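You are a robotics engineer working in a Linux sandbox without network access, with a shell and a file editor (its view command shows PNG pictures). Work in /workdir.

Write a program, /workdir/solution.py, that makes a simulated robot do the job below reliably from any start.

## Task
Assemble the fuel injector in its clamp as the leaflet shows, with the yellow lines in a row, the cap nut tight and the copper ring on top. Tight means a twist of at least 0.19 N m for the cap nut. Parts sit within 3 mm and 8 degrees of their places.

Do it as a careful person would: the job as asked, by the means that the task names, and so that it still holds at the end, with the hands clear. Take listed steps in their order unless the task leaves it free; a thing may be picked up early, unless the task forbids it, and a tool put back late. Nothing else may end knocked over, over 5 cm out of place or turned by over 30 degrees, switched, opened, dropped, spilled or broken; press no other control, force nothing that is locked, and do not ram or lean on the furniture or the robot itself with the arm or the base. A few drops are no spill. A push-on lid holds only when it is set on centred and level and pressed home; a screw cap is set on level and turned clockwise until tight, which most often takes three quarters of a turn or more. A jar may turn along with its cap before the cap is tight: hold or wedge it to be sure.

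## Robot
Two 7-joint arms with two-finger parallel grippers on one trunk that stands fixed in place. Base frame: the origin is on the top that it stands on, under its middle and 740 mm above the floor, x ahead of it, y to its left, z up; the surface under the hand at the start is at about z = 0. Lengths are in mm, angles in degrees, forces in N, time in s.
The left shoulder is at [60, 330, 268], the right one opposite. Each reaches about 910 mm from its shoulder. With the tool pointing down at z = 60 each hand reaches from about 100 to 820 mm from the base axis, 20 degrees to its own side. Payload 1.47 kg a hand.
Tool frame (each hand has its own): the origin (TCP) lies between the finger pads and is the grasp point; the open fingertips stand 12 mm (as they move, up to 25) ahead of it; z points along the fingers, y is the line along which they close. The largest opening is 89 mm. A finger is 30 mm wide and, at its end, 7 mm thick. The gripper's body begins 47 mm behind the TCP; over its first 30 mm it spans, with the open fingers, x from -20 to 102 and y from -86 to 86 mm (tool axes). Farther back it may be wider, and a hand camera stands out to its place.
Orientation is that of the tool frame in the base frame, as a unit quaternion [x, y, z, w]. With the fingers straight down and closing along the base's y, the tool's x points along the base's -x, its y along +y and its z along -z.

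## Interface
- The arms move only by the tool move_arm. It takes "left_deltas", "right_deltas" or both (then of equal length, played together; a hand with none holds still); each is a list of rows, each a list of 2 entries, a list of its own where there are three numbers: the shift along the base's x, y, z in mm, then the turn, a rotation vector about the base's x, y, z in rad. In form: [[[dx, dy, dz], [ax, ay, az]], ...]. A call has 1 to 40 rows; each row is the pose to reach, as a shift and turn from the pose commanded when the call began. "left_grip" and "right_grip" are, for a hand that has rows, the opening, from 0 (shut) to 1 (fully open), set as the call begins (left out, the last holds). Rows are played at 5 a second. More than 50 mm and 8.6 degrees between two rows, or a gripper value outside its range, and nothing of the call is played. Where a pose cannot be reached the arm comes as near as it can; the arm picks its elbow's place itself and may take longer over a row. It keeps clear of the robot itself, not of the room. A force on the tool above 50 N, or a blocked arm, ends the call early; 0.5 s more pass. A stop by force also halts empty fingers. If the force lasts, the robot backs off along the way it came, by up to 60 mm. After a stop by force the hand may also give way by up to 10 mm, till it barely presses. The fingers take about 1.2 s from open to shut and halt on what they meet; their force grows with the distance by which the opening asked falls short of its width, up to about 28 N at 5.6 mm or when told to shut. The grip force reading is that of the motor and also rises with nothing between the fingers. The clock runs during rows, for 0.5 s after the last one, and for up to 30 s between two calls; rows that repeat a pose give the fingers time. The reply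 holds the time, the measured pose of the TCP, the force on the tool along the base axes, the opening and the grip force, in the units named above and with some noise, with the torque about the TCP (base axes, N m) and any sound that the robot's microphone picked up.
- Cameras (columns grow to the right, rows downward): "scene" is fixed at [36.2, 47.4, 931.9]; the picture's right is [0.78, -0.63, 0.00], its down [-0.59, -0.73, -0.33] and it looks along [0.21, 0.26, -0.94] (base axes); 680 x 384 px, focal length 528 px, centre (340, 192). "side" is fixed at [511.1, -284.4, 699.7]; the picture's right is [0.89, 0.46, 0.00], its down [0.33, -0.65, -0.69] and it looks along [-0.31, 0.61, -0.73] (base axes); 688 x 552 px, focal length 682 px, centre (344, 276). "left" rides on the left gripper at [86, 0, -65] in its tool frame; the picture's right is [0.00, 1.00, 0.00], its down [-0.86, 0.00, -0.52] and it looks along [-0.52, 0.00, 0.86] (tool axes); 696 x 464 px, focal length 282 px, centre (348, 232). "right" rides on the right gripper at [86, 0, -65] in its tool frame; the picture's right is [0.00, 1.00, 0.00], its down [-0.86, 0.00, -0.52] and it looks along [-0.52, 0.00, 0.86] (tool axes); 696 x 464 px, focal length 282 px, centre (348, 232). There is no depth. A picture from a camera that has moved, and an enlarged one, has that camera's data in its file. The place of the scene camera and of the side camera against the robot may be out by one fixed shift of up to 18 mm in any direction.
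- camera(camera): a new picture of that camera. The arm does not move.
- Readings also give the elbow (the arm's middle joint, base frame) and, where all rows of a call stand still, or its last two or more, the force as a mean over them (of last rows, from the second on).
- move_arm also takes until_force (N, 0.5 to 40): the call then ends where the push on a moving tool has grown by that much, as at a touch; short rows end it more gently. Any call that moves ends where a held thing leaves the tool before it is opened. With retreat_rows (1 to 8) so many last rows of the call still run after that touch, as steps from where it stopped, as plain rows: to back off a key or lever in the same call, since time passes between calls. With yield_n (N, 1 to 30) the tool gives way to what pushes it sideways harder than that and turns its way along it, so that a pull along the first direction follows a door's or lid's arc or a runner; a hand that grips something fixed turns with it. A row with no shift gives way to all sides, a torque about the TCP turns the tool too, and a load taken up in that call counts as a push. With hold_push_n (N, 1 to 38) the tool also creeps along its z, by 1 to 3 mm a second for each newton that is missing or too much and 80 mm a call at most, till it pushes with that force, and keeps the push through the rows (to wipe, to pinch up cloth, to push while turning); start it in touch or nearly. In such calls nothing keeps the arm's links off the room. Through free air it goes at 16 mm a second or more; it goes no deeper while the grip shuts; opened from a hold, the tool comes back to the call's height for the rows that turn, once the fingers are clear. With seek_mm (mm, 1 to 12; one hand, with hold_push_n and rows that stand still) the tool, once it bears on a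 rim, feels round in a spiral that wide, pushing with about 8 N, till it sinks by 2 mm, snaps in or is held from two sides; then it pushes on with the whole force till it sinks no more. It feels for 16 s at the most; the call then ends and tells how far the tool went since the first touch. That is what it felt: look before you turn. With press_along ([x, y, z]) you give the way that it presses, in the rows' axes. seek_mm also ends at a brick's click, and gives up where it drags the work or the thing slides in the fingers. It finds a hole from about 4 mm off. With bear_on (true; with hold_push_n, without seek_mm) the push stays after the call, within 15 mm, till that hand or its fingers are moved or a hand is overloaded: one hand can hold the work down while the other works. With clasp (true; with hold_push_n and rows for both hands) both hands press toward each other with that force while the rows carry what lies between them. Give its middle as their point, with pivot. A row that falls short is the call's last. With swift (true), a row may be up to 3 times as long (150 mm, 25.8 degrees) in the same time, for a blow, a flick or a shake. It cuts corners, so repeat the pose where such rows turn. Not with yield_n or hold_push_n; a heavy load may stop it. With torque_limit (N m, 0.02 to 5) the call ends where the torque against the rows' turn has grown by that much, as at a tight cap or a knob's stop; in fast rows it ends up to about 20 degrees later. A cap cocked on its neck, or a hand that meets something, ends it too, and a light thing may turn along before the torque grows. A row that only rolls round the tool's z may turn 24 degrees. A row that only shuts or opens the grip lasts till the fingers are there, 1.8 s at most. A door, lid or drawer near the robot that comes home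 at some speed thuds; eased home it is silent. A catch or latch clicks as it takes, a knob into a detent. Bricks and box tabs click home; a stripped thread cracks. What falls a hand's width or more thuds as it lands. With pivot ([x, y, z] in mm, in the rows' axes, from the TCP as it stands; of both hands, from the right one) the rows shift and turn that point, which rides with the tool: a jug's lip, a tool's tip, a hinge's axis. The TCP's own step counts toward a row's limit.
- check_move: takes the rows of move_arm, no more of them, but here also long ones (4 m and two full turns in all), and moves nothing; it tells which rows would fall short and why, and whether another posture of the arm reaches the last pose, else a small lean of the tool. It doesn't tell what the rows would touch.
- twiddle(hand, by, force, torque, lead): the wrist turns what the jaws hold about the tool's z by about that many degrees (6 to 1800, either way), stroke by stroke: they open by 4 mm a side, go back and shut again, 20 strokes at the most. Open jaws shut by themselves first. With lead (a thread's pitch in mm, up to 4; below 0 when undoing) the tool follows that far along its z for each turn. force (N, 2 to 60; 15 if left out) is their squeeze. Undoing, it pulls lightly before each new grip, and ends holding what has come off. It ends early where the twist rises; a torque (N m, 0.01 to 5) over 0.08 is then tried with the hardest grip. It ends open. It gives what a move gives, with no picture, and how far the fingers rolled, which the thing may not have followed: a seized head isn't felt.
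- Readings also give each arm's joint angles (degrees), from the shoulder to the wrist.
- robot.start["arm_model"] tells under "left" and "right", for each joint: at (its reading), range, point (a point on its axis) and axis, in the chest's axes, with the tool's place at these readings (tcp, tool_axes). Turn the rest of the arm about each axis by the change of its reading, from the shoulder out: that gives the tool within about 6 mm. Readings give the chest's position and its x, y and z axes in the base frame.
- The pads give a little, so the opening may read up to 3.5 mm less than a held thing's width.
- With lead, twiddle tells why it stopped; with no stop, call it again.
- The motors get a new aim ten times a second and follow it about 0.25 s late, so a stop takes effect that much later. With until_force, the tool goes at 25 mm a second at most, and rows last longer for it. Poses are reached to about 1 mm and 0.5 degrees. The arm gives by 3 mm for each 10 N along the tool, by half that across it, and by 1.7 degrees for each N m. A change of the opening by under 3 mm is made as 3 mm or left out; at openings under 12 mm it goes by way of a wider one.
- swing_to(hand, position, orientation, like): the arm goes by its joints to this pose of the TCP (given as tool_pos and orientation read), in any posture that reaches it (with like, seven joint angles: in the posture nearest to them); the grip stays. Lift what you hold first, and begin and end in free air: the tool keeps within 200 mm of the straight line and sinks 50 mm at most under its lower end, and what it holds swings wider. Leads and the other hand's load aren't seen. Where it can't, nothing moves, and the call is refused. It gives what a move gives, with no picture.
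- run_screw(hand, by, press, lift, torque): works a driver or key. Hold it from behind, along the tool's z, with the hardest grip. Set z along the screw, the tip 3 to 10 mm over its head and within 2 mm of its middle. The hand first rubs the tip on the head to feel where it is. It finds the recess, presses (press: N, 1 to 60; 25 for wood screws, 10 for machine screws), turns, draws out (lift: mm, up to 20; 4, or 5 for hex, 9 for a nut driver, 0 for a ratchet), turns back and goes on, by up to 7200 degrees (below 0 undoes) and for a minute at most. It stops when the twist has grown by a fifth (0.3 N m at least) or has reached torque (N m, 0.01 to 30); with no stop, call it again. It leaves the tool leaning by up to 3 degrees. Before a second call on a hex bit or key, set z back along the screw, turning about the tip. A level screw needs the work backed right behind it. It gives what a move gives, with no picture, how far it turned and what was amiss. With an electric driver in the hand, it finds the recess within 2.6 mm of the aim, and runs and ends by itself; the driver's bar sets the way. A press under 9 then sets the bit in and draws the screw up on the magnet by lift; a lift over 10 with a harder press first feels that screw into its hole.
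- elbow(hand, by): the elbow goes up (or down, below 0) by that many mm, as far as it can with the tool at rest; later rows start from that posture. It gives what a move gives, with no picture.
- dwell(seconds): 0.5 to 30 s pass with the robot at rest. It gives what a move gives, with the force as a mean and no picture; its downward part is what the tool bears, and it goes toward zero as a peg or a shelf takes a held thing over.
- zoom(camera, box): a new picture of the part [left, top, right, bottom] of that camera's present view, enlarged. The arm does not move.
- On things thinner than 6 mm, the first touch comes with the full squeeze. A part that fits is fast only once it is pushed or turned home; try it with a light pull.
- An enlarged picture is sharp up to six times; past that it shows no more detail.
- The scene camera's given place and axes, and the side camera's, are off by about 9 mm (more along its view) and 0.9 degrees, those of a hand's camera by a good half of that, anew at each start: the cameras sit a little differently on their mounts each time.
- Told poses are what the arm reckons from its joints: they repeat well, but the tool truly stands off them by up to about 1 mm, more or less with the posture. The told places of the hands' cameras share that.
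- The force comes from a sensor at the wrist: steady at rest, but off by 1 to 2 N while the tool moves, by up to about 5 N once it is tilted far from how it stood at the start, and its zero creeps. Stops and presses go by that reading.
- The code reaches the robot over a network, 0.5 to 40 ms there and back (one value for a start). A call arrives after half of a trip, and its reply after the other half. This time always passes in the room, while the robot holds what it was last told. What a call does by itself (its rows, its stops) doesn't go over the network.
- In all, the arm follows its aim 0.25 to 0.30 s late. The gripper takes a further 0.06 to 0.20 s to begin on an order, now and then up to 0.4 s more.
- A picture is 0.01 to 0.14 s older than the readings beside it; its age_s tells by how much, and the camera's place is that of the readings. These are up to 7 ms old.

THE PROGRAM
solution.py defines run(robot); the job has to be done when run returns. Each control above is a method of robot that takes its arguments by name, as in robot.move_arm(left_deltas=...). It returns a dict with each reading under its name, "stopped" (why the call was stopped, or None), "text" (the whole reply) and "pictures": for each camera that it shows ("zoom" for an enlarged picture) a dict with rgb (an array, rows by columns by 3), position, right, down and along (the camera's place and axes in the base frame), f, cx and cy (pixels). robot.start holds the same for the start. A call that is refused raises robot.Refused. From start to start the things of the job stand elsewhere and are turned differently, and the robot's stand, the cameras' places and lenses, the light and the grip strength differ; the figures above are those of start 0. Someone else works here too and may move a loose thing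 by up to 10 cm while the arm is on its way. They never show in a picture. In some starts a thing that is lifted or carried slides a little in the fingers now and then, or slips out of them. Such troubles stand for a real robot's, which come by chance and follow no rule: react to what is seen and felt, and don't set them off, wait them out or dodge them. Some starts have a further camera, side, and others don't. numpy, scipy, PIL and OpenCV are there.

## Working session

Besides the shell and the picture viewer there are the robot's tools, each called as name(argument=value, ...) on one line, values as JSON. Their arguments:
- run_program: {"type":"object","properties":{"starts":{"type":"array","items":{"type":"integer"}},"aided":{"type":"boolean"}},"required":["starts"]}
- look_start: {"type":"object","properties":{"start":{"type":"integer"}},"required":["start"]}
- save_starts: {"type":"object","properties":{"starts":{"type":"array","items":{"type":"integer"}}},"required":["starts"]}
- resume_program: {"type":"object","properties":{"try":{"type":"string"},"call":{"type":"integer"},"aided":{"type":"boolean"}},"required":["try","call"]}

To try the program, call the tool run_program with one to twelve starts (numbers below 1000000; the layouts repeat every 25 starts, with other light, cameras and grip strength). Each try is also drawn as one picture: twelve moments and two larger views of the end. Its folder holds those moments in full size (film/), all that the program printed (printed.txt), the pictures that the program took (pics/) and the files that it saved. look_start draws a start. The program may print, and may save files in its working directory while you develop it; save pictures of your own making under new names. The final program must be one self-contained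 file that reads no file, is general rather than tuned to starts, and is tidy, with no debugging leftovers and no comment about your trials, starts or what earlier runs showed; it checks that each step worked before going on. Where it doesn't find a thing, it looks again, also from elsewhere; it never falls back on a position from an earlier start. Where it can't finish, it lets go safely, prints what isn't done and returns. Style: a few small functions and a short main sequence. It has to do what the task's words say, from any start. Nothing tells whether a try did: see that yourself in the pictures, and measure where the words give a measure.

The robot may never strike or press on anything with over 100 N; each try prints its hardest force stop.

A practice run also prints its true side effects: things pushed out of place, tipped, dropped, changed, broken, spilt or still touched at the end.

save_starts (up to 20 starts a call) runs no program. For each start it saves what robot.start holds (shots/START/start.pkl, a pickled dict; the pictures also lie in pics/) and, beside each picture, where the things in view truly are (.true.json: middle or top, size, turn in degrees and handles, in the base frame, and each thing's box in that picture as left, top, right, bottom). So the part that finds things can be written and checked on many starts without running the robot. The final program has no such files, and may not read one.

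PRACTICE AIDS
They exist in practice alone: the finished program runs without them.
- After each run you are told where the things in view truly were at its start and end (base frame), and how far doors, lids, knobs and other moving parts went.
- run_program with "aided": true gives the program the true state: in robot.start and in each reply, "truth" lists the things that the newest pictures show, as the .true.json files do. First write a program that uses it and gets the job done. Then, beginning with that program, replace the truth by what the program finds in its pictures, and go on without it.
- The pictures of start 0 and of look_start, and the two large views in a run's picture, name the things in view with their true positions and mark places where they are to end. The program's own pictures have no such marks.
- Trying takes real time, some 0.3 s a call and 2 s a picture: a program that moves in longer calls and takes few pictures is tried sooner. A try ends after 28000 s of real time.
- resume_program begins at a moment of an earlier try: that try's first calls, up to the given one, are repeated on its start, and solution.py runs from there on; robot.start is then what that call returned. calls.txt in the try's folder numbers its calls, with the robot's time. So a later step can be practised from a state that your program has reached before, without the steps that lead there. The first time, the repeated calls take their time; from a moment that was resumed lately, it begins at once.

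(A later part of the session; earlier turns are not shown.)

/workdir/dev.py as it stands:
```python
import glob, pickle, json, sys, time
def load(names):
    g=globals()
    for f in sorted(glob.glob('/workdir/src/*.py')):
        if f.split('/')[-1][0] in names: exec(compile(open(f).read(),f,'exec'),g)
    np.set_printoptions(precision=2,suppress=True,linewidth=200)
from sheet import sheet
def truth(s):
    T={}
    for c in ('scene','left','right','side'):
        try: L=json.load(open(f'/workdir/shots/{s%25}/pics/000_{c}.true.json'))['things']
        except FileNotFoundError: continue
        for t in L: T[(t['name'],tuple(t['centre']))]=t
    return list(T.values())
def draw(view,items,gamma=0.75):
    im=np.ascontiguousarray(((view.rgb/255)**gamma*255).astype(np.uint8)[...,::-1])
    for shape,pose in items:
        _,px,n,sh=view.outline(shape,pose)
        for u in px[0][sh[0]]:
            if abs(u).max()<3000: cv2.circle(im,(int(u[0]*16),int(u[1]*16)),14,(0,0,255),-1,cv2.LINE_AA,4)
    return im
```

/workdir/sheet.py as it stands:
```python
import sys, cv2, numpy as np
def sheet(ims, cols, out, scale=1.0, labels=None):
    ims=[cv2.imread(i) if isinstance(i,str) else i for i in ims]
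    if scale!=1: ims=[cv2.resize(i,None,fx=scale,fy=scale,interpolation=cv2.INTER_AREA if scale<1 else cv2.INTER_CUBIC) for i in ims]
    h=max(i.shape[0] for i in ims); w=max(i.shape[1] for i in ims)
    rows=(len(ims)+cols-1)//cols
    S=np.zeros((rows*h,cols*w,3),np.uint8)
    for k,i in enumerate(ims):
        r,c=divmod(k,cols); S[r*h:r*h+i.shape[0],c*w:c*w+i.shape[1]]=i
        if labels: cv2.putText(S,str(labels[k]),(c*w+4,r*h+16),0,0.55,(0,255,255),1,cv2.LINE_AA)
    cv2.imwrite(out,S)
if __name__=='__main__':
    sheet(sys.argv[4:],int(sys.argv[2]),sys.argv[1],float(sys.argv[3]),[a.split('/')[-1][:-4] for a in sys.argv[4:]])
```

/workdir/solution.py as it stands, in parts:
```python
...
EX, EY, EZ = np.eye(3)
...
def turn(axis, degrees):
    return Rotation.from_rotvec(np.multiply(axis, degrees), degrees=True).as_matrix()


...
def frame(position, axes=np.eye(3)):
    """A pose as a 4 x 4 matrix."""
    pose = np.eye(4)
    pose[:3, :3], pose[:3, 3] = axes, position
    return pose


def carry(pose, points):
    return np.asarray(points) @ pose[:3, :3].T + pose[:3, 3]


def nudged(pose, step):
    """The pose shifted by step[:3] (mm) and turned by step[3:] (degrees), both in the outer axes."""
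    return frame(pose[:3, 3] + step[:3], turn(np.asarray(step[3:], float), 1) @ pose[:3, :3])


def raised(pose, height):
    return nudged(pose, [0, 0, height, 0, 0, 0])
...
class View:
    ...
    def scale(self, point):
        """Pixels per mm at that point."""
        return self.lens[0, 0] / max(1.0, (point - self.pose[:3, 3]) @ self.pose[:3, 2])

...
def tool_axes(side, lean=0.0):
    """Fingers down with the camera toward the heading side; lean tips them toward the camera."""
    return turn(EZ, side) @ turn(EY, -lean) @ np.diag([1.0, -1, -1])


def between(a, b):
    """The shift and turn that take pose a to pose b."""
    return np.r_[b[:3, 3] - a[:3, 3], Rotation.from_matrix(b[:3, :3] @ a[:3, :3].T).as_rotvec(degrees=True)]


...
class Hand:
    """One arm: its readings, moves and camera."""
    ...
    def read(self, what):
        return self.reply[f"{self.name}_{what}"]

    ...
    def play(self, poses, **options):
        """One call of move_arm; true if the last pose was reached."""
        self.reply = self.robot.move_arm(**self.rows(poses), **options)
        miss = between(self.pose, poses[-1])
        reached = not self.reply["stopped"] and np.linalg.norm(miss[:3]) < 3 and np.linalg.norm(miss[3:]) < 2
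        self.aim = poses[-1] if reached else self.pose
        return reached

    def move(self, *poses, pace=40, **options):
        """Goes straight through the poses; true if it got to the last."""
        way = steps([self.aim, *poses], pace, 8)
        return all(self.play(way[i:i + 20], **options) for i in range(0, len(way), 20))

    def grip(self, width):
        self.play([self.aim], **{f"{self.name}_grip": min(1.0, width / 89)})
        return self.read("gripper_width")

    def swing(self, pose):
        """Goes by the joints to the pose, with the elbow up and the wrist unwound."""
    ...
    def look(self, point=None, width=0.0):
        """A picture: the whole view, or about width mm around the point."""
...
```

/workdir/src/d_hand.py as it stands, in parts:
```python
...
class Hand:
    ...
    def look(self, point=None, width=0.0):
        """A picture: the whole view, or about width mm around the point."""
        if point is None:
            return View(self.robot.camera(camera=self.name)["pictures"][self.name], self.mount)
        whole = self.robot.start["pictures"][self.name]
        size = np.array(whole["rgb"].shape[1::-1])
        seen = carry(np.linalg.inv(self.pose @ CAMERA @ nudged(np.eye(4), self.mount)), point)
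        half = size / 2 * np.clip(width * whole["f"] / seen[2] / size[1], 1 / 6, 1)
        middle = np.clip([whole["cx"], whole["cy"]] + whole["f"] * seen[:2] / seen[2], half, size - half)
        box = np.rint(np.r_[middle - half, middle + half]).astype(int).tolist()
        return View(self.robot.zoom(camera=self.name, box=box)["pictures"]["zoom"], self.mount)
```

```bash
cd /workdir && python e4.py 2>&1 | tail -12
```

```text
 [  1.     0.     0.    -0.65]
 [ -0.    -0.52   0.86 -64.21]
 [  0.     0.     0.     1.  ]]
[0.6  2.45 2.73 0.64 0.18 0.07]
body [17.39  8.43] [291.34 208.25 100.5 ] 0.0 0.95
[  4.37  11.92   2.71 -12.73   8.48] [291.34 208.26 100.48] 175.22596439399052
sleeve [ 7.79  5.01 12.88] [419.44 276.06  -0.49] 0.0 0.82
spring [ 7.81  4.87 30.78] [310.85 500.5   -1.13] 0.0 0.83
thrust [ 7.47  4.21  7.77 19.14] [202.48 149.85   0.63] 0.0 0.66
disc [ 17.39  12.06   2.55   4.37  11.92   2.75 -12.84] [249.46  86.03   0.31] -177.0 0.76
nozzle [17.33 15.    8.9  46.59  3.5  56.  ] [129.64 229.67   1.43] 0.0 0.5
ring [16.32  9.64  4.09] [266.41 -50.42  15.73] 0.0 0.83
```

```bash
cd /workdir && cat > tl.py <<'EOF'
import pickle
np.set_printoptions(precision=2,suppress=True,linewidth=200)
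LOG=open('log.txt','w'); OUT={}
def say(*a): print(*a,file=LOG,flush=True)
def raw(v): return dict(rgb=v.rgb.astype(np.uint8),position=v.told[:3,3],right=v.told[:3,0],down=v.told[:3,1],along=v.told[:3,2],f=v.lens[0,0],cx=v.lens[0,2],cy=v.lens[1,2])
class X:
    def __init__(s,robot):
        s.robot=robot; s.L=Hand(robot,'left'); s.R=Hand(robot,'right'); s.L.mount[:]=[0.6,2.45,2.73,0.64,0.18,0.07]
        s.B=frame([291.34,208.26,100.48],turn(EZ,175.23))
    def shot(s,tag,h,*a):
        v=h.look(*a); OUT.setdefault(tag,[]).append((raw(v),s.L.pose,s.R.pose,s.L.read('gripper_width'),s.L.read('joint angles'))); pickle.dump(OUT,open('data.pkl','wb')); return v
    def tr(s,n): return [(t['centre'],t['tilt'],t['yaw'],t['foot_top_z']) for t in s.robot.camera(camera='right').get('truth') or [] if t['name']==n]
    def pick(s,p,w,tip,side):
        L=s.L; p=np.array(p,float); A=tool_axes(side)
        L.swing(frame(p*[1,1,0]+[0,0,300],A))
        G=frame(p+[0,0,tip+25],A)
        L.move(raised(G,60)); L.grip(w+14); L.move(G,pace=10)
        wd=L.grip(0); held=np.linalg.inv(L.pose)@frame(p); say('width',wd,L.read('contact_force'),held[:3,3].round(2))
        L.move(raised(L.aim,30),pace=5); L.move(raised(L.aim,200))
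        return held[:3,3]*[1,0,1]
    def extra(s): return ' | '.join(l for l in s.L.reply['text'].split('\n') if not l.startswith(('left_','right_','t:','chest','truth')))[:400]
    def st(s,tag,T): L=s.L; say('  ',tag,between(T,L.pose).round(1),L.read('contact_force'),L.read('torque'),L.reply['t'],L.reply['stopped'],s.extra())
EOF
cat > t.py <<'EOF'
def run(robot):
    x=X(robot); L,R,B=x.L,x.R,x.B
    R.swing(frame([300,-330,300],tool_axes(0)))
    R.swing(frame([300,-160,150],tool_axes(-90,-58)))
    jobs=[('spacer sleeve',[419.44,276.06,0],15.6,5,90,(1.2,0),-4.0,0),('spring',[310.85,500.5,0],15.6,18,60,(0,1.2),-17,0),('thrust piece',[202.48,149.85,0],15.6,12.5,-60,(1,1),-11.5,0),
      ('dowel pin',[301.13,323.39,4],4.6,21,90,(4.35,11.93),-19,85),('dowel pin',[292.95,372.52,4],4.6,21,90,(4.35+1,-11.93-1),-19,85)]
    for name,p,w,tip,side,xy,deep,pside in jobs:
        say(name); held=x.pick(p,w,tip,side)
        A=tool_axes(pside); T=frame(carry(B,[*xy,0])-A@held,A)
        L.move(raised(T,80)); L.move(raised(T,3),pace=15); x.st('above',T)
        ok=L.move(raised(T,deep),pace=2,until_force=4); x.st('down',T)
        if not ok:
            L.play([L.aim]*2,hold_push_n=10,seek_mm=3); L.aim=L.pose; x.st('seek',T)
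            say('  ->',x.tr(name))
            if 'pin' in name:
                L.play([L.aim]*8,hold_push_n=20); L.aim=L.pose; x.st('push',T)
        x.shot(name,R,B[:3,3]+[0,0,15],75)
        L.grip(w+8); L.move(raised(L.aim,60),pace=20); say('  ->',x.tr(name)); L.move(raised(L.aim,100))
    x.shot('end',R,B[:3,3],75)
EOF
cat src/*.py tl.py t.py > solution.py
```

```text
(no output)
```

run_program(starts=[0], aided=true)

```text
start 0: the program ran to its end; ended at 159 s after 90 calls; force stops 0; side effects: none; picture: runs/013_start0/film.png
truly, at the start (base frame, mm): spacer sleeve middle [420.0, 277.0, 7.0], turned -21.0 degrees; spring middle [311.0, 501.0, 16.0], turned -36.0 degrees; thrust piece middle [203.0, 150.0, 10.0], turned -31.0 degrees; dowel pin middle [293.0, 373.0, 19.0], turned -80.0 degrees; dowel pin middle [301.0, 323.0, 19.0], turned -80.0 degrees; stop disc middle [250.0, 86.0, 6.0], turned -87.0 degrees; nozzle needle middle [285.0, 422.0, 31.0], turned -80.0 degrees; nozzle middle [130.0, 230.0, 30.0], turned 79.0 degrees; copper ring middle [268.0, -50.0, 18.0], turned -79.0 degrees; cap nut middle [108.0, 109.0, 22.0], turned 108.0 degrees; parts holder middle [321.0, 377.0, 14.0], turned -80.0 degrees; ring peg middle [268.0, -50.0, 11.0], turned -79.0 degrees; injector leaflet middle [564.0, 182.0, 133.0], turned -97.0 degrees; valve bonnet middle [276.0, -201.0, 23.0], turned -95.0 degrees; corroded disc middle [383.0, -251.0, 37.0], turned -95.0 degrees
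truly, at the end (base frame, mm): spacer sleeve middle [291.0, 209.0, 51.0], turned -100.0 degrees; spring middle [292.0, 209.0, 73.0], turned -107.0 degrees; thrust piece middle [292.0, 209.0, 90.0], turned 35.0 degrees; dowel pin middle [289.0, 220.0, 105.0], turned -80.0 degrees; dowel pin middle [286.0, 196.0, 107.0], turned -74.0 degrees; stop disc middle [250.0, 86.0, 6.0], turned -87.0 degrees; nozzle needle middle [285.0, 422.0, 31.0], turned -81.0 degrees; nozzle middle [130.0, 230.0, 30.0], turned 79.0 degrees; copper ring middle [268.0, -50.0, 18.0], turned -79.0 degrees; cap nut middle [108.0, 109.0, 22.0], turned 108.0 degrees; valve bonnet middle [276.0, -201.0, 23.0], turned -95.0 degrees; corroded disc middle [383.0, -251.0, 37.0], turned -95.0 degrees; ring peg middle [268.0, -50.0, 11.0], turned -79.0 degrees; parts holder middle [320.0, 377.0, 14.0], turned -81.0 degrees; injector leaflet middle [564.0, 182.0, 133.0], turned -97.0 degrees
```

```bash
cd /workdir && cat runs/013_start0/log.txt | cut -c1-420
```

```text
spacer sleeve
width 15.1 [0.4, 0.1, 0.2] [-0.77  0.26 29.81]
   above [-0.9  0.9  2.3  0.   0.3 -0.1] [0.3, 0.0, -0.5] [0.0, 0.04, 0.0] 22.4 None left joints allow a turn about the tool's z of: [250.0, -200.0]
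   down [ 0.1  0.2 -0.9  0.   0.2 -0.1] [1.0, -0.2, -0.6] [-0.02, 0.01, -0.01] 23.9 stopped in row 4 (left hand): the force on the tool changed by as much as was asked; the commanded pose now lies on the row's line, as far along as the tool got left joints allow a turn about the tool's z of: [250.0, -200.0] | stopped in row 4 (left hand): the force on the tool changed by as much as was asked; the commanded pose now l
   seek [ 0.5 -0.7 -5.1  0.   0.   0.5] [-0.1, 0.4, 0.6] [-0.01, -0.02, 0.0] 29.3 stopped in row 2 (left hand): it sank and bears again, or is held from two sides; the commanded pose is now the measured one left joints allow a turn about the tool's z of: [250.0, -200.0] | the left tool went since the first touch: [0.2, -1.1, 0.0] | stopped in row 2 (left hand): it sank and bears again, or is held from two sides; the 
  -> [([291.0, 208.0, 102.0], 0, -109.0, [96.0, 109.0])]
  -> [([291.0, 209.0, 51.0], 0, -100.0, [44.0, 57.0])]
spring
width 16.0 [0.1, 0.2, -0.5] [-0.25 -0.35 42.9 ]
   above [ 0.3  0.9  3.  -0.3 -0.2  0.3] [0.0, 0.1, -0.1] [-0.02, 0.0, 0.0] 49.9 None left joints allow a turn about the tool's z of: [260.0, -200.0]
   down [ 1.2  0.5 -0.7 -0.3 -0.2  0.3] [-0.1, 0.3, 0.1] [-0.03, 0.02, 0.0] 51.5 stopped in row 5 (left hand): the force on the tool changed by as much as was asked; the commanded pose now lies on the row's line, as far along as the tool got left joints allow a turn about the tool's z of: [260.0, -200.0] | stopped in row 5 (left hand): the force on the tool changed by as much as was asked; the commanded pose now lies
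   seek [ -0.3   2.1 -18.2  -0.2   0.2   0.2] [0.0, 0.6, 0.8] [-0.02, 0.03, 0.0] 56.6 stopped in row 2 (left hand): it sank and bears again, or is held from two sides; the commanded pose is now the measured one left joints allow a turn about the tool's z of: [250.0, -200.0] | the left tool went since the first touch: [-1.6, 1.6, -17.6] | stopped in row 2 (left hand): it sank and bears again, or is held from two sides
  -> [([292.0, 209.0, 98.0], 2, -98.0, [82.0, 114.0])]
  -> [([292.0, 208.0, 73.0], 0, -106.0, [57.0, 88.0])]
thrust piece
width 16.0 [0.2, 0.1, -0.1] [ 0.55 -0.77 37.1 ]
   above [-0.2  0.4  3.6 -0.5 -0.1 -0.1] [-0.1, 0.4, -0.2] [-0.07, -0.01, 0.0] 76.3 None left joints allow a turn about the tool's z of: [260.0, -200.0]
   down [ 0.1 -0.  -8.4 -0.5 -0.1 -0.1] [0.0, 0.3, 0.2] [-0.06, 0.0, 0.0] 78.7 stopped in row 8 (left hand): the force on the tool changed by as much as was asked; the commanded pose now lies on the row's line, as far along as the tool got left joints allow a turn about the tool's z of: [250.0, -200.0] | stopped in row 8 (left hand): the force on the tool changed by as much as was asked; the commanded pose now lies o
   seek [  1.7   2.1 -12.   -0.5   0.5  -0.2] [-0.2, -0.2, 0.1] [-0.1, 0.01, 0.0] 83.8 stopped in row 2 (left hand): it sank and bears again, or is held from two sides; the commanded pose is now the measured one left joints allow a turn about the tool's z of: [250.0, -200.0] | the left tool went since the first touch: [0.6, 2.3, -3.6] | stopped in row 2 (left hand): it sank and bears again, or is held from two sides;
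  -> [([292.0, 210.0, 98.0], 1, 29.0, [88.0, 108.0])]
  -> [([292.0, 209.0, 90.0], 0, 35.0, [80.0, 99.0])]
dowel pin
width 4.8 [0.2, 0.3, -0.3] [ 0.46  0.73 46.6 ]
   above [-0.5 -0.1  3.7  0.   0.   0.1] [0.1, 0.3, -0.2] [-0.04, 0.02, 0.0] 102.9 None left joints allow a turn about the tool's z of: [350.0, -110.0]
   down [-0.4  0.  -4.2 -0.  -0.2  0.1] [1.0, -0.2, -0.1] [-0.03, -0.08, 0.0] 104.7 stopped in row 6 (left hand): the force on the tool changed by as much as was asked; the commanded pose now lies on the row's line, as far along as the tool got left joints allow a turn about the tool's z of: [340.0, -110.0] | stopped in row 6 (left hand): the force on the tool changed by as much as was asked; the commanded pose now l
   seek [ -1.5  -1.  -11.   -0.7  -1.9   0.1] [0.0, 0.2, 0.7] [-0.09, 0.05, 0.0] 116.8 stopped in row 2 (left hand): it sank and bears again, or is held from two sides; the commanded pose is now the measured one left joints allow a turn about the tool's z of: [340.0, -110.0] | the left tool went since the first touch: [-1.8, -0.6, -6.1] | stopped in row 2 (left hand): it sank and bears again, or is held from two side
  -> [([293.0, 373.0, 19.0], 0, -80.0, [4.0, 34.0]), ([286.0, 196.0, 107.0], 6, -75.0, [92.0, 122.0])]
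   push [ -0.7  -2.3 -14.2  -0.9  -1.7   0.1] [-8.0, 1.2, 16.8] [-0.04, 0.27, 0.02] 119.0 None left joints allow a turn about the tool's z of: [340.0, -110.0]
  -> [([293.0, 373.0, 19.0], 0, -80.0, [4.0, 34.0]), ([286.0, 196.0, 107.0], 8, -74.0, [91.0, 122.0])]
dowel pin
width 4.8 [0.1, 0.2, 0.1] [ 0.15  0.5  45.5 ]
   above [-0.4 -0.2  3.   0.3  0.4  0.2] [-0.1, 0.4, -0.1] [-0.06, -0.02, 0.0] 137.2 None left joints allow a turn about the tool's z of: [350.0, -120.0]
   down [ 0.7 -0.4 -5.   0.2  0.3  0.4] [1.3, -0.3, -1.9] [-0.06, -0.08, 0.01] 139.0 stopped in row 7 (left hand): the force on the tool changed by as much as was asked; the commanded pose now lies on the row's line, as far along as the tool got left joints allow a turn about the tool's z of: [340.0, -120.0] | stopped in row 7 (left hand): the force on the tool changed by as much as was asked; the commanded pose now 
   seek [  1.9  -2.9 -12.6   1.    1.1   0.1] [-0.9, -1.2, -0.3] [-0.09, 0.01, -0.01] 152.2 stopped in row 2 (left hand): it sank and bears again, or is held from two sides; the commanded pose is now the measured one left joints allow a turn about the tool's z of: [340.0, -120.0] | the left tool went since the first touch: [0.8, -2.2, -5.6] | stopped in row 2 (left hand): it sank and bears again, or is held from two 
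  -> [([289.0, 220.0, 105.0], 6, -80.0, [90.0, 120.0]), ([286.0, 196.0, 107.0], 8, -74.0, [91.0, 122.0])]
   push [  2.1  -3.  -15.5   1.    1.3   0.1] [-7.2, 2.2, 18.8] [0.07, 0.33, 0.02] 154.4 None left joints allow a turn about the tool's z of: [340.0, -110.0]
  -> [([289.0, 220.0, 105.0], 6, -80.0, [90.0, 120.0]), ([286.0, 196.0, 107.0], 8, -74.0, [91.0, 122.0])]
```

```bash
cd /workdir && cat > show.py <<'EOF'
import sys,pickle,cv2,numpy as np
from sheet import sheet
# show.py run tag[:i],tag.. cols scale
D=pickle.load(open(f'runs/{sys.argv[1]}/data.pkl','rb')); ims=[];lab=[]
for t in sys.argv[2].split(','):
    t,_,i=t.partition(':')
    for k in D:
        if k.startswith(t):
            for j,d in enumerate(D[k]):
                if i=='' or j==int(i): ims.append((((d[0]['rgb']/255.)**.7*255).astype(np.uint8))[...,::-1]); lab.append(f'{k}{j}')
sheet(ims,int(sys.argv[3]),'v/a.png',float(sys.argv[4]),lab)
EOF
python - <<'EOF'
import pickle,cv2,numpy as np
from sheet import sheet
A=pickle.load(open('runs/012_start0/data.pkl','rb'));B=pickle.load(open('runs/013_start0/data.pkl','rb'))
g=lambda d:(((d[0]['rgb']/255.)**.7*255).astype(np.uint8))[...,::-1]
sheet([g(A['dowel pin'][0]),g(A['dowel pin'][1]),g(B['dowel pin'][1]),g(B['end'][0])],2,'v/a.png')
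EOF
```

```text
(no output)
```

View /workdir/v/a.png

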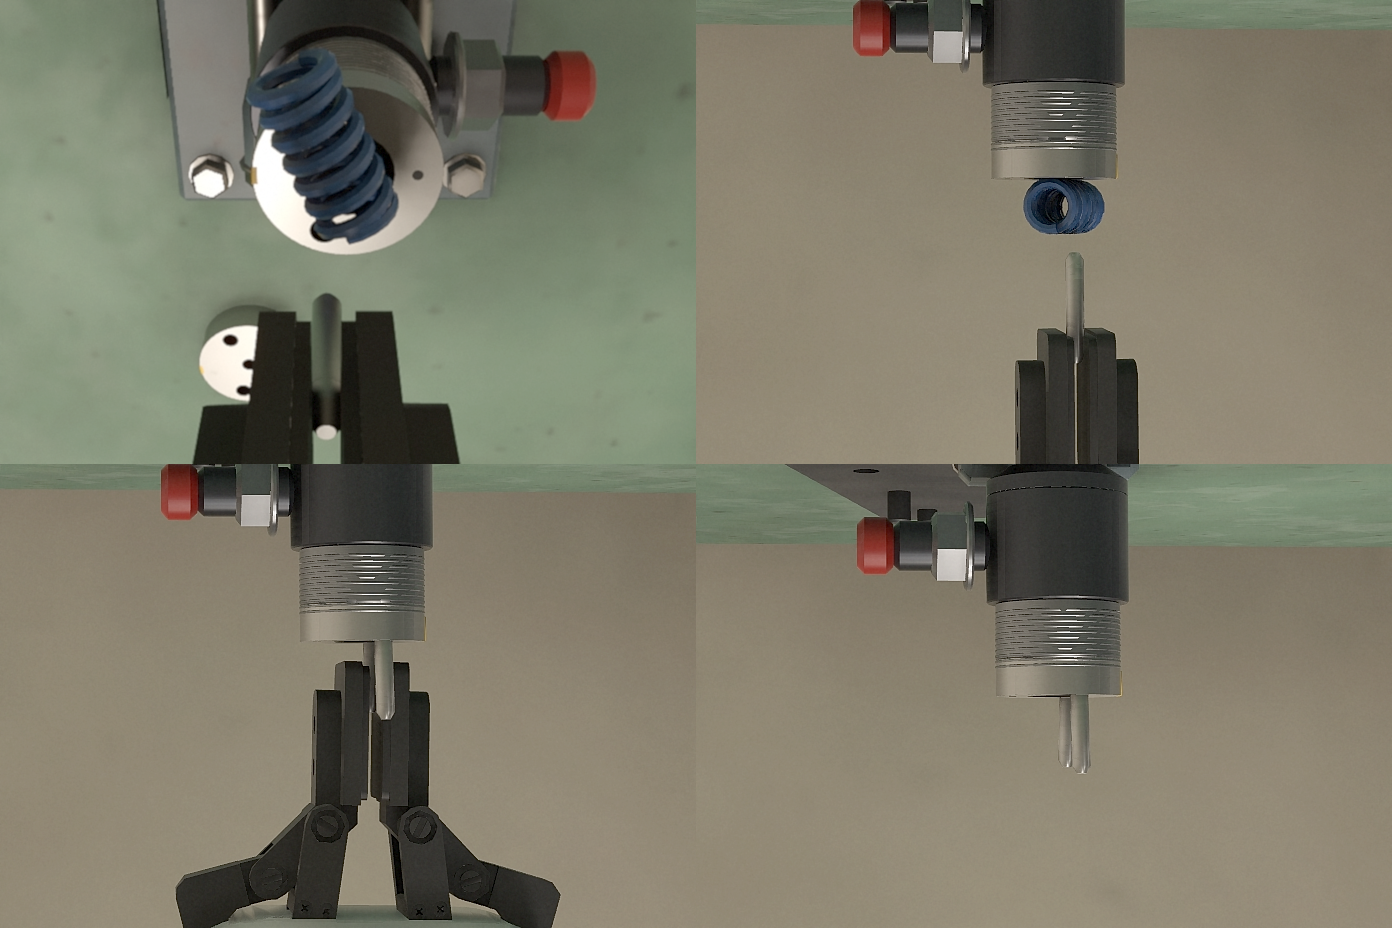

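```bash
cd /workdir && sed -i "s/def extra(s): .*/def extra(s): return ' | '.join(l for l in s.L.reply['text'].split('\\\\n') if not l.startswith(('left_','right_','t:','chest','truth','left joints','right joints','stopped')))[:300]/; s/L.reply\['stopped'\],s.extra()/str(L.reply['stopped'])[:75],s.extra()/" tl.py && cat > t.py <<'EOF'
def run(robot):
    x=X(robot); L,R,B=x.L,x.R,x.B
    L.grip(0)
    for y in (11.93,-11.93):
        A=tool_axes(175); T=frame(carry(B,[4.35,y+3.5*np.sign(y),24]),A)
        L.move(raised(T,50)); L.move(raised(T,26),pace=15)
        L.move(raised(T,5),pace=2,until_force=3); x.st('touch',T)
        for f in (6,10,15,20,28,36):
            L.play([L.aim]*5,hold_push_n=f); x.st(f,T); L.aim=L.pose
        say('  ->',x.tr('dowel pin'))
        L.move(raised(T,50))
    L.move(raised(T,120))
    x.shot('end',R,B[:3,3],75)
EOF
cat src/*.py tl.py t.py > solution.py
```

```text
(no output)
```

resume_program(try="013_start0", call=90, aided=true)

```text
start 0: the program crashed; ended at 190 s after 24 calls; force stops 0; side effects: none; picture: runs/014_start0/film.png
truly, at the start (base frame, mm): spacer sleeve middle [420.0, 277.0, 7.0], turned -21.0 degrees; spring middle [311.0, 501.0, 16.0], turned -36.0 degrees; thrust piece middle [203.0, 150.0, 10.0], turned -31.0 degrees; dowel pin middle [293.0, 373.0, 19.0], turned -80.0 degrees; dowel pin middle [301.0, 323.0, 19.0], turned -80.0 degrees; stop disc middle [250.0, 86.0, 6.0], turned -87.0 degrees; nozzle needle middle [285.0, 422.0, 31.0], turned -80.0 degrees; nozzle middle [130.0, 230.0, 30.0], turned 79.0 degrees; copper ring middle [268.0, -50.0, 18.0], turned -79.0 degrees; cap nut middle [108.0, 109.0, 22.0], turned 108.0 degrees; parts holder middle [321.0, 377.0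, 14.0], turned -80.0 degrees; ring peg middle [268.0, -50.0, 11.0], turned -79.0 degrees; injector leaflet middle [564.0, 182.0, 133.0], turned -97.0 degrees; valve bonnet middle [276.0, -201.0, 23.0], turned -95.0 degrees; corroded disc middle [383.0, -251.0, 37.0], turned -95.0 degrees
truly, at the end (base frame, mm): spacer sleeve middle [291.0, 209.0, 51.0], turned -100.0 degrees; spring middle [292.0, 209.0, 73.0], turned -107.0 degrees; thrust piece middle [292.0, 209.0, 90.0], turned 35.0 degrees; dowel pin middle [289.0, 220.0, 105.0], turned -80.0 degrees; dowel pin middle [286.0, 196.0, 106.0], turned -73.0 degrees; stop disc middle [250.0, 86.0, 6.0], turned -87.0 degrees; nozzle needle middle [285.0, 422.0, 31.0], turned -81.0 degrees; nozzle middle [130.0, 230.0, 30.0], turned 79.0 degrees; copper ring middle [268.0, -50.0, 18.0], turned -79.0 degrees; cap nut middle [108.0, 109.0, 22.0], turned 108.0 degrees; valve bonnet middle [276.0, -201.0, 23.0], turned -95.0 degrees; corroded disc middle [383.0, -251.0, 37.0], turned -95.0 degrees; ring peg middle [268.0, -50.0, 11.0], turned -79.0 degrees; parts holder middle [320.0, 377.0, 14.0], turned -81.0 degrees; injector leaflet middle [564.0, 182.0, 133.0], turned -97.0 degrees
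Traceback (most recent call last):
  File "solution.py", line 302, in run
    x.shot('end',R,B[:3,3],75)
    ~~~~~~^^^^^^^^^^^^^^^^^^^^
  File "solution.py", line 278, in shot
    v=h.look(*a); OUT.setdefault(tag,[]).append((raw(v),s.L.pose,s.R.pose,s.L.read('gripper_width'),s.L.read('joint angles'))); pickle.dump(OUT,open('data.pkl','wb')); return v
  File "solution.py", line 261, in look
    whole = self.robot.start["pictures"][self.name]
            ~~~~~~~~~~~~~~~~~~~~~~~~~~~~^^^^^^^^^^^
KeyError: 'right'
```

```bash
cd /workdir && cat $(ls -d runs/* | tail -1)/log.txt | cut -c1-300
```

```text
   touch [ 0.3  0.2 21.1  0.2 -0.  -0. ] [0.0, 0.1, 0.5] [-0.03, 0.01, 0.0] 165.1 stopped in row 4 (left hand): the force on the tool changed by as much as w 
   6 [ 0.8 -0.1 20.8  0.2 -0.2 -0. ] [-1.0, 0.7, 6.2] [0.02, 0.03, 0.0] 166.6 None 
   10 [ 1.4 -0.1 20.7  0.3 -0.2 -0. ] [-2.1, 2.4, 9.4] [0.06, 0.05, 0.01] 168.2 None 
   15 [ 1.7 -0.  20.6  0.1 -0.2 -0. ] [-1.5, 3.8, 13.9] [0.11, 0.07, 0.0] 169.8 None 
   20 [ 2.5  0.1 20.7  0.2 -0.4 -0. ] [-2.0, 6.9, 19.1] [0.16, 0.07, 0.0] 171.3 None 
   28 [ 2.8  0.2 20.4  0.3 -0.2 -0. ] [-5.5, 8.6, 27.0] [0.21, 0.17, -0.01] 172.9 None 
   36 [ 2.8  0.3 20.2  0.3 -0.4 -0. ] [-7.2, 9.2, 35.7] [0.23, 0.25, -0.02] 174.5 None 
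  -> [([289.0, 220.0, 105.0], 6, -80.0, [90.0, 120.0]), ([287.0, 196.0, 106.0], 8, -75.0, [91.0, 122.0])]
   touch [ 0.2 -0.7 19.7  0.   0.1 -0. ] [-0.4, 0.1, 0.4] [-0.04, 0.01, 0.0] 178.7 stopped in row 6 (left hand): the force on the tool changed by as much as w 
   6 [ 0.6 -0.7 19.4  0.1 -0.  -0. ] [-1.9, 1.8, 6.7] [-0.01, 0.02, -0.01] 180.2 None 
   10 [ 0.9 -0.3 19.8  0.1  0.1 -0. ] [-3.6, 2.7, 10.1] [-0.02, 0.04, -0.01] 181.8 None 
   15 [ 0.9 -0.4 19.7  0.2 -0.  -0. ] [-4.4, 5.1, 15.0] [0.05, 0.08, -0.02] 183.4 None 
   20 [ 0.9 -0.4 19.5  0.1 -0.1 -0.2] [-5.7, 6.0, 22.0] [0.0, 0.11, -0.03] 184.9 None 
   28 [ 1.  -0.3 19.4  0.1 -0.1 -0.2] [-7.9, 7.0, 27.2] [0.02, 0.19, -0.03] 186.5 None 
   36 [ 0.9 -0.4 19.   0.1 -0.1 -0.2] [-11.3, 8.5, 35.0] [0.03, 0.25, -0.04] 188.1 None 
  -> [([289.0, 220.0, 105.0], 6, -80.0, [90.0, 120.0]), ([286.0, 196.0, 106.0], 7, -73.0, [91.0, 121.0])]
```

```bash
cd /workdir && grep -n -E "10[0-4]\.[0-9] s" runs/013_start0/calls.txt; python - <<'EOF'
import re
s=open('src/d_hand.py').read()
s=s.replace('''        whole = self.robot.start["pictures"][self.name]
        size = np.array(whole["rgb"].shape[1::-1])
''','''        size, f = np.array([696, 464]), 282.5
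''').replace('whole["f"]','f').replace('[whole["cx"], whole["cy"]]','size / 2')
open('src/d_hand.py','w').write(s)
EOF
cat > t.py <<'EOF'
def run(robot):
    x=X(robot); L,R,B=x.L,x.R,x.B
    T=nudged(L.pose,[0.5,0.1,-3.7,0,0,0]); L.move(raised(T,-1),pace=1); x.st('in',T)
    for z in list(np.arange(-2,-14,-1.))+list(np.arange(-11,2,2.)):
        L.play([raised(T,z)]*3); x.st(z,T); say('        ',[p for p in x.tr('dowel pin') if p[0][2]>50])
        if z in(-5,-12): x.shot('pin',R,B[:3,3]+[0,0,10],30); x.shot('pin',L,B[:3,3]+[0,-10,0],30)
EOF
cat src/*.py tl.py t.py > solution.py
```

```text
61:61 101.2 s move_arm
62:62 102.9 s move_arm
63:63 104.7 s move_arm
```

resume_program(try="013_start0", call=62, aided=true)

```text
start 0: the program ran to its end; ended at 127 s after 45 calls; force stops 0; side effects: fi dowel is still touched; picture: runs/015_start0/film.png
truly, at the start (base frame, mm): spacer sleeve middle [420.0, 277.0, 7.0], turned -21.0 degrees; spring middle [311.0, 501.0, 16.0], turned -36.0 degrees; thrust piece middle [203.0, 150.0, 10.0], turned -31.0 degrees; dowel pin middle [293.0, 373.0, 19.0], turned -80.0 degrees; dowel pin middle [301.0, 323.0, 19.0], turned -80.0 degrees; stop disc middle [250.0, 86.0, 6.0], turned -87.0 degrees; nozzle needle middle [285.0, 422.0, 31.0], turned -80.0 degrees; nozzle middle [130.0, 230.0, 30.0], turned 79.0 degrees; copper ring middle [268.0, -50.0, 18.0], turned -79.0 degrees; cap nut middle [108.0, 109.0, 22.0], turned 108.0 degrees; parts holder middle [321.0, 377.0, 14.0], turned -80.0 degrees; ring peg middle [268.0, -50.0, 11.0], turned -79.0 degrees; injector leaflet middle [564.0, 182.0, 133.0], turned -97.0 degrees; valve bonnet middle [276.0, -201.0, 23.0], turned -95.0 degrees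; corroded disc middle [383.0, -251.0, 37.0], turned -95.0 degrees
truly, at the end (base frame, mm): spacer sleeve middle [291.0, 209.0, 51.0], turned -100.0 degrees; spring middle [292.0, 209.0, 73.0], turned -107.0 degrees; thrust piece middle [292.0, 209.0, 90.0], turned 35.0 degrees; dowel pin middle [293.0, 373.0, 19.0], turned -80.0 degrees; dowel pin middle [286.0, 196.0, 119.0], turned -85.0 degrees; stop disc middle [250.0, 86.0, 6.0], turned -87.0 degrees; nozzle needle middle [285.0, 422.0, 31.0], turned -80.0 degrees; nozzle middle [130.0, 230.0, 30.0], turned 79.0 degrees; copper ring middle [268.0, -50.0, 18.0], turned -79.0 degrees; cap nut middle [108.0, 109.0, 22.0], turned 108.0 degrees; valve bonnet middle [276.0, -201.0, 23.0], turned -95.0 degrees; corroded disc middle [383.0, -251.0, 37.0], turned -95.0 degrees; ring peg middle [268.0, -50.0, 11.0], turned -79.0 degrees; parts holder middle [321.0, 377.0, 14.0], turned -80.0 degrees; injector leaflet middle [564.0, 182.0, 133.0], turned -97.0 degrees
```

```bash
cd /workdir && cat $(ls -d runs/* | tail -1)/log.txt | cut -c1-300 | paste - - | tr -s ' '
```

```text
 in [-0.4 -0.1 -0.9 0. 0. 0. ] [-0.1, 0.4, -0.2] [-0.07, -0.02, 0.0] 104.5 None 	 -2.0 [-0.3 -0.2 -1.8 0. 0. 0. ] [-0.3, 0.4, -0.4] [-0.07, -0.04, 0.0] 105.7 None 
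 [([286.0, 196.0, 114.0], 1, -86.0, [99.0, 129.0])]	 -3.0 [-0.4 -0.1 -2.8 0. 0. 0. ] [0.1, 0.8, 0.0] [0.0, -0.06, 0.0] 106.8 None 
 [([286.0, 197.0, 113.0], 1, -86.0, [98.0, 128.0])]	 -4.0 [ 0.1 -0.3 -4. 0. 0.2 -0. ] [-0.1, 1.0, 0.1] [-0.08, 0.04, -0.01] 108.0 None 
 [([286.0, 197.0, 112.0], 1, -86.0, [97.0, 127.0])]	 -5.0 [ 0.1 -0.3 -4. 0. 0.2 -0. ] [-1.1, 1.5, 2.5] [-0.09, 0.04, 0.0] 109.2 None 
 [([286.0, 197.0, 112.0], 1, -86.0, [97.0, 127.0])]	 -6.0 [ 0.3 -0.3 -4. 0. 0.2 -0. ] [-1.6, 1.9, 4.5] [-0.04, 0.07, 0.0] 110.5 None 
 [([286.0, 197.0, 112.0], 1, -86.0, [97.0, 127.0])]	 -7.0 [ 0.9 -0.6 -4. 0. 0. 0. ] [-1.8, 2.2, 6.2] [-0.02, 0.11, 0.0] 111.7 None 
 [([287.0, 196.0, 112.0], 2, -86.0, [96.0, 127.0])]	 -8.0 [ 0.8 -0.7 -6.4 -0. -0.3 -0. ] [-0.6, 2.5, 8.9] [0.03, -0.03, 0.0] 112.9 None 
 [([287.0, 197.0, 109.0], 3, -85.0, [94.0, 125.0])]	 -9.0 [ 1. -0.7 -6.4 -0.2 -0.2 -0. ] [-3.0, 1.5, 12.0] [-0.02, 0.07, 0.0] 114.0 None 
 [([287.0, 197.0, 109.0], 3, -85.0, [94.0, 125.0])]	 -10.0 [ 0.9 -1.5 -6.5 -0.2 -0.3 0. ] [-2.4, 2.3, 13.2] [-0.01, 0.07, 0.0] 115.2 None 
 [([287.0, 196.0, 109.0], 5, -85.0, [94.0, 124.0])]	 -11.0 [ 1. -1.2 -9.1 -0.2 -0.3 0. ] [-3.8, -1.4, 16.3] [-0.13, 0.15, 0.0] 116.4 None 
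 [([287.0, 197.0, 107.0], 5, -85.0, [92.0, 122.0])]	 -12.0 [ 1. -1.3 -9.1 -0.1 -0.4 0. ] [-2.5, 0.0, 16.6] [-0.05, 0.11, 0.0] 117.6 None 
 [([287.0, 196.0, 107.0], 5, -85.0, [92.0, 122.0])]	 -13.0 [ 0.7 -0.1 -11.9 0.1 -0.2 -0.2] [-2.6, -1.0, 18.4] [-0.09, 0.09, 0.0] 118.9 None 
 [([287.0, 197.0, 106.0], 2, -85.0, [91.0, 122.0])]	 -11.0 [ 0.6 -0.1 -12. -0. -0.3 -0. ] [0.0, -1.7, 13.0] [-0.17, 0.0, 0.0] 120.1 None 
 [([287.0, 197.0, 106.0], 1, -85.0, [91.0, 122.0])]	 -9.0 [ 0.6 -0.1 -12. 0.1 -0.2 0. ] [0.8, -1.7, 9.4] [-0.15, 0.0, 0.0] 121.3 None 
 [([287.0, 197.0, 106.0], 1, -85.0, [91.0, 122.0])]	 -7.0 [ -0.9 1. -12.2 -0.1 0.1 0. ] [7.3, -2.7, -3.1] [-0.15, -0.26, 0.0] 122.5 None 
 [([286.0, 198.0, 106.0], 3, -84.0, [91.0, 122.0])]	 -5.0 [ -1.1 1.9 -11. 0.3 0.4 -0. ] [9.0, -1.9, -14.2] [-0.16, -0.29, 0.01] 123.6 None 
 [([286.0, 198.0, 107.0], 6, -82.0, [92.0, 122.0])]	 -3.0 [-1.4 -0.1 1.9 0.3 0.4 -0. ] [0.2, 0.2, -0.1] [-0.03, 0.04, 0.0] 124.9 None 
 [([285.0, 196.0, 120.0], 2, -85.0, [104.0, 135.0])]	 -1.0 [-0.3 0.2 -1.2 -0.1 0.1 -0.1] [-0.1, 0.3, -0.4] [-0.04, 0.0, 0.0] 126.1 None 
 [([286.0, 197.0, 116.0], 3, -85.0, [101.0, 131.0])]	 1.0 [ 0.1 0.1 0.9 -0.1 0.1 -0.1] [-0.3, 0.3, -0.4] [-0.05, -0.04, -0.01] 127.3 None 
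 [([286.0, 196.0, 119.0], 2, -85.0, [103.0, 134.0])]	
```

```bash
cd /workdir
sed -n 48,58p runs/013_start0/calls.txt
cat > t.py <<'EOF'
def run(robot):
    x=X(robot); L,R,B=x.L,x.R,x.B
    jobs=[('dowel pin',[301.13,323.39,4],4.6,14.5,90,(4.35,11.93),-15,-5),('dowel pin',[292.95,372.52,4],4.6,14.5,90,(4.35,-11.93),-15,-5)]
    for name,p,w,tip,side,xy,deep,pside in jobs:
        say(name); held=x.pick(p,w,tip,side)
        A=tool_axes(pside); T=frame(carry(B,[*xy,0])-A@held,A)
        L.move(raised(T,80)); L.move(raised(T,2),pace=15); x.st('above',T)
        x.shot(name,R,B[:3,3]+[0,0,10],55); x.shot(name,L,B[:3,3]+[0,0,10],55)
        ok=L.move(raised(T,-8),pace=2,until_force=4); x.st('down',T)
        L.move(raised(T,deep),pace=2); x.st('push',T); say('  ->',x.tr(name))
        L.aim=raised(T,deep)
        L.move(raised(T,between(T,L.pose)[2]),pace=2); x.st('ease',T); say('  ->',x.tr(name))
        L.grip(w+6); L.move(raised(L.aim,60),pace=20); say('  ->',x.tr(name)); L.move(raised(L.aim,100))
    x.shot('end',R,B[:3,3],75)
    name='stop disc'; say(name); held=x.pick([249.46,86.03,0],35,3,3)
    A=tool_axes(-4.8); T=frame(carry(B,[0,0,0])-A@held,A)
    L.move(raised(T,100)); L.move(raised(T,24),pace=15); x.st('above',T)
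    x.shot(name,R,B[:3,3]+[0,0,15],65); x.shot(name,L,B[:3,3]+[0,0,15],65); say('  ->',x.tr(name))
    for z in np.arange(22,-5,-2.):
        L.play([raised(T,z)]*2); L.aim=raised(T,z); x.st(z,T)
        if L.read('contact_force')[2]>10: break
    say('  ->',x.tr(name)); x.shot(name,R,B[:3,3]+[0,0,15],65)
EOF
cat src/*.py tl.py t.py > solution.py
```

```text
48 83.9 s camera
49 83.9 s zoom
50 85.4 s move_arm
51 86.8 s move_arm
52 86.8 s camera
53 88.0 s move_arm
54 90.0 s swing_to
55 91.6 s move_arm
56 92.6 s move_arm
57 94.5 s move_arm
58 95.9 s move_arm
```

resume_program(try="013_start0", call=53, aided=true)

```text
start 0: the program ran to its end; ended at 159 s after 60 calls; force stops 0; side effects: fi disc is still touched; picture: runs/016_start0/film.png
truly, at the start (base frame, mm): spacer sleeve middle [420.0, 277.0, 7.0], turned -21.0 degrees; spring middle [311.0, 501.0, 16.0], turned -36.0 degrees; thrust piece middle [203.0, 150.0, 10.0], turned -31.0 degrees; dowel pin middle [293.0, 373.0, 19.0], turned -80.0 degrees; dowel pin middle [301.0, 323.0, 19.0], turned -80.0 degrees; stop disc middle [250.0, 86.0, 6.0], turned -87.0 degrees; nozzle needle middle [285.0, 422.0, 31.0], turned -80.0 degrees; nozzle middle [130.0, 230.0, 30.0], turned 79.0 degrees; copper ring middle [268.0, -50.0, 18.0], turned -79.0 degrees; cap nut middle [108.0, 109.0, 22.0], turned 108.0 degrees; parts holder middle [321.0, 377.0, 14.0], turned -80.0 degrees; ring peg middle [268.0, -50.0, 11.0], turned -79.0 degrees; injector leaflet middle [564.0, 182.0, 133.0], turned -97.0 degrees; valve bonnet middle [276.0, -201.0, 23.0], turned -95.0 degrees; corroded disc middle [383.0, -251.0, 37.0], turned -95.0 degrees
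truly, at the end (base frame, mm): spacer sleeve middle [291.0, 209.0, 51.0], turned -100.0 degrees; spring middle [292.0, 209.0, 73.0], turned -107.0 degrees; thrust piece middle [292.0, 209.0, 90.0], turned 35.0 degrees; dowel pin middle [288.0, 221.0, 107.0], turned -176.0 degrees; dowel pin middle [288.0, 197.0, 108.0], turned -176.0 degrees; stop disc middle [294.0, 208.0, 128.0], turned -94.0 degrees; nozzle needle middle [285.0, 422.0, 31.0], turned -80.0 degrees; nozzle middle [130.0, 230.0, 30.0], turned 79.0 degrees; copper ring middle [268.0, -50.0, 18.0], turned -79.0 degrees; cap nut middle [108.0, 109.0, 22.0], turned 108.0 degrees; valve bonnet middle [276.0, -201.0, 23.0], turned -95.0 degrees; corroded disc middle [383.0, -251.0, 37.0], turned -95.0 degrees; ring peg middle [268.0, -50.0, 11.0], turned -79.0 degrees; parts holder middle [321.0, 377.0, 14.0], turned -80.0 degrees; injector leaflet middle [564.0, 182.0, 133.0], turned -97.0 degrees
```

```bash
cd /workdir && cat $(ls -d runs/* | tail -1)/log.txt | cut -c1-200 | tr -s ' '; python show.py 016_start0 "dowel:2,dowel:3,end,stop" 3 0.7
```

```text
dowel pin
width 4.8 [0.2, 0.3, -0.3] [-0.18 0.59 40. ]
 above [ 0.2 -0.7 2.4 -0. -0.1 -0. ] [-0.1, 0.6, -0.2] [-0.1, -0.01, 0.0] 104.4 None 
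 down [ 0.2 -0.5 -3.8 0.1 -0.1 -0. ] [0.3, 0.4, 0.3] [-0.05, -0.03, 0.0] 106.2 stopped in row 6 (left hand): the force on the tool changed by as much as w 
 push [ 2. -0.4 -7.9 -0. -0.3 0.1] [-2.6, 4.3, 15.2] [0.07, 0.09, -0.01] 108.0 None 
 -> [([293.0, 373.0, 19.0], 0, -80.0, [4.0, 34.0]), ([288.0, 197.0, 108.0], 6, -176.0, [93.0, 124.0])]
 ease [ 1.6 -0.2 -8. -0. -0.6 0.1] [5.7, -0.3, -2.3] [-0.04, -0.23, -0.01] 109.4 None 
 -> [([293.0, 373.0, 19.0], 0, -80.0, [4.0, 34.0]), ([287.0, 197.0, 108.0], 6, -176.0, [93.0, 123.0])]
 -> [([293.0, 373.0, 19.0], 0, -80.0, [4.0, 34.0]), ([287.0, 197.0, 108.0], 6, -176.0, [93.0, 123.0])]
dowel pin
width 4.8 [-0.2, 0.2, -0.1] [ 0.53 0.15 39.8 ]
 above [-0.5 -0.5 1.6 0.1 -0.1 -0.4] [0.3, 0.3, -0.2] [-0.05, 0.05, 0.0] 129.6 None 
 down [ 0. -0.3 -4.1 0.2 -0.1 -0.4] [0.8, 0.6, -3.4] [-0.04, -0.05, 0.0] 131.3 stopped in row 5 (left hand): the force on the tool changed by as much as w 
 push [ 0.6 -0.1 -8.3 -0.1 -0.2 -0.3] [-2.1, 4.6, 10.6] [0.11, 0.05, 0.0] 133.1 None 
 -> [([289.0, 221.0, 107.0], 0, -176.0, [92.0, 122.0]), ([287.0, 197.0, 108.0], 6, -176.0, [93.0, 123.0])]
 ease [ 0.1 0.1 -8.3 -0.2 -0.2 -0.3] [5.8, 0.4, -6.7] [-0.01, -0.2, 0.01] 134.4 None 
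 -> [([288.0, 221.0, 107.0], 1, -176.0, [92.0, 122.0]), ([287.0, 197.0, 108.0], 6, -176.0, [93.0, 123.0])]
 -> [([288.0, 221.0, 107.0], 1, -176.0, [92.0, 122.0]), ([287.0, 197.0, 108.0], 6, -176.0, [93.0, 123.0])]
stop disc
width 34.9 [-0.1, 0.1, -0.4] [ 0.52 0.66 28.1 ]
 above [-0.3 0.2 23.9 0.1 -0.3 0.2] [0.1, 0.1, -1.1] [-0.02, 0.01, 0.0] 153.6 None 
 -> [([292.0, 209.0, 131.0], 0, -95.0, [125.0, 137.0])]
 22.0 [-0.1 0.2 22.5 -0. -0.5 0.2] [0.2, 0.2, -0.6] [-0.08, -0.01, 0.0] 154.7 None 
 20.0 [ 0.3 -0.1 22.3 -0.1 -0.5 0.2] [0.1, 0.6, 3.2] [-0.11, 0.04, 0.0] 155.6 None 
 18.0 [ 1.4 -0.5 22.2 -0.3 -0.6 0.2] [0.1, 0.7, 6.5] [-0.15, 0.0, 0.0] 156.6 None 
 16.0 [ 1.6 -1. 22. -0.4 -0.8 0.3] [1.2, 0.7, 9.7] [-0.14, 0.01, 0.02] 157.6 None 
 14.0 [ 2.6 -0.8 21.4 -0.4 -0.9 0.3] [0.2, 1.5, 12.2] [-0.1, 0.01, 0.02] 158.5 None 
 -> [([294.0, 208.0, 128.0], 2, -94.0, [122.0, 135.0])]
```

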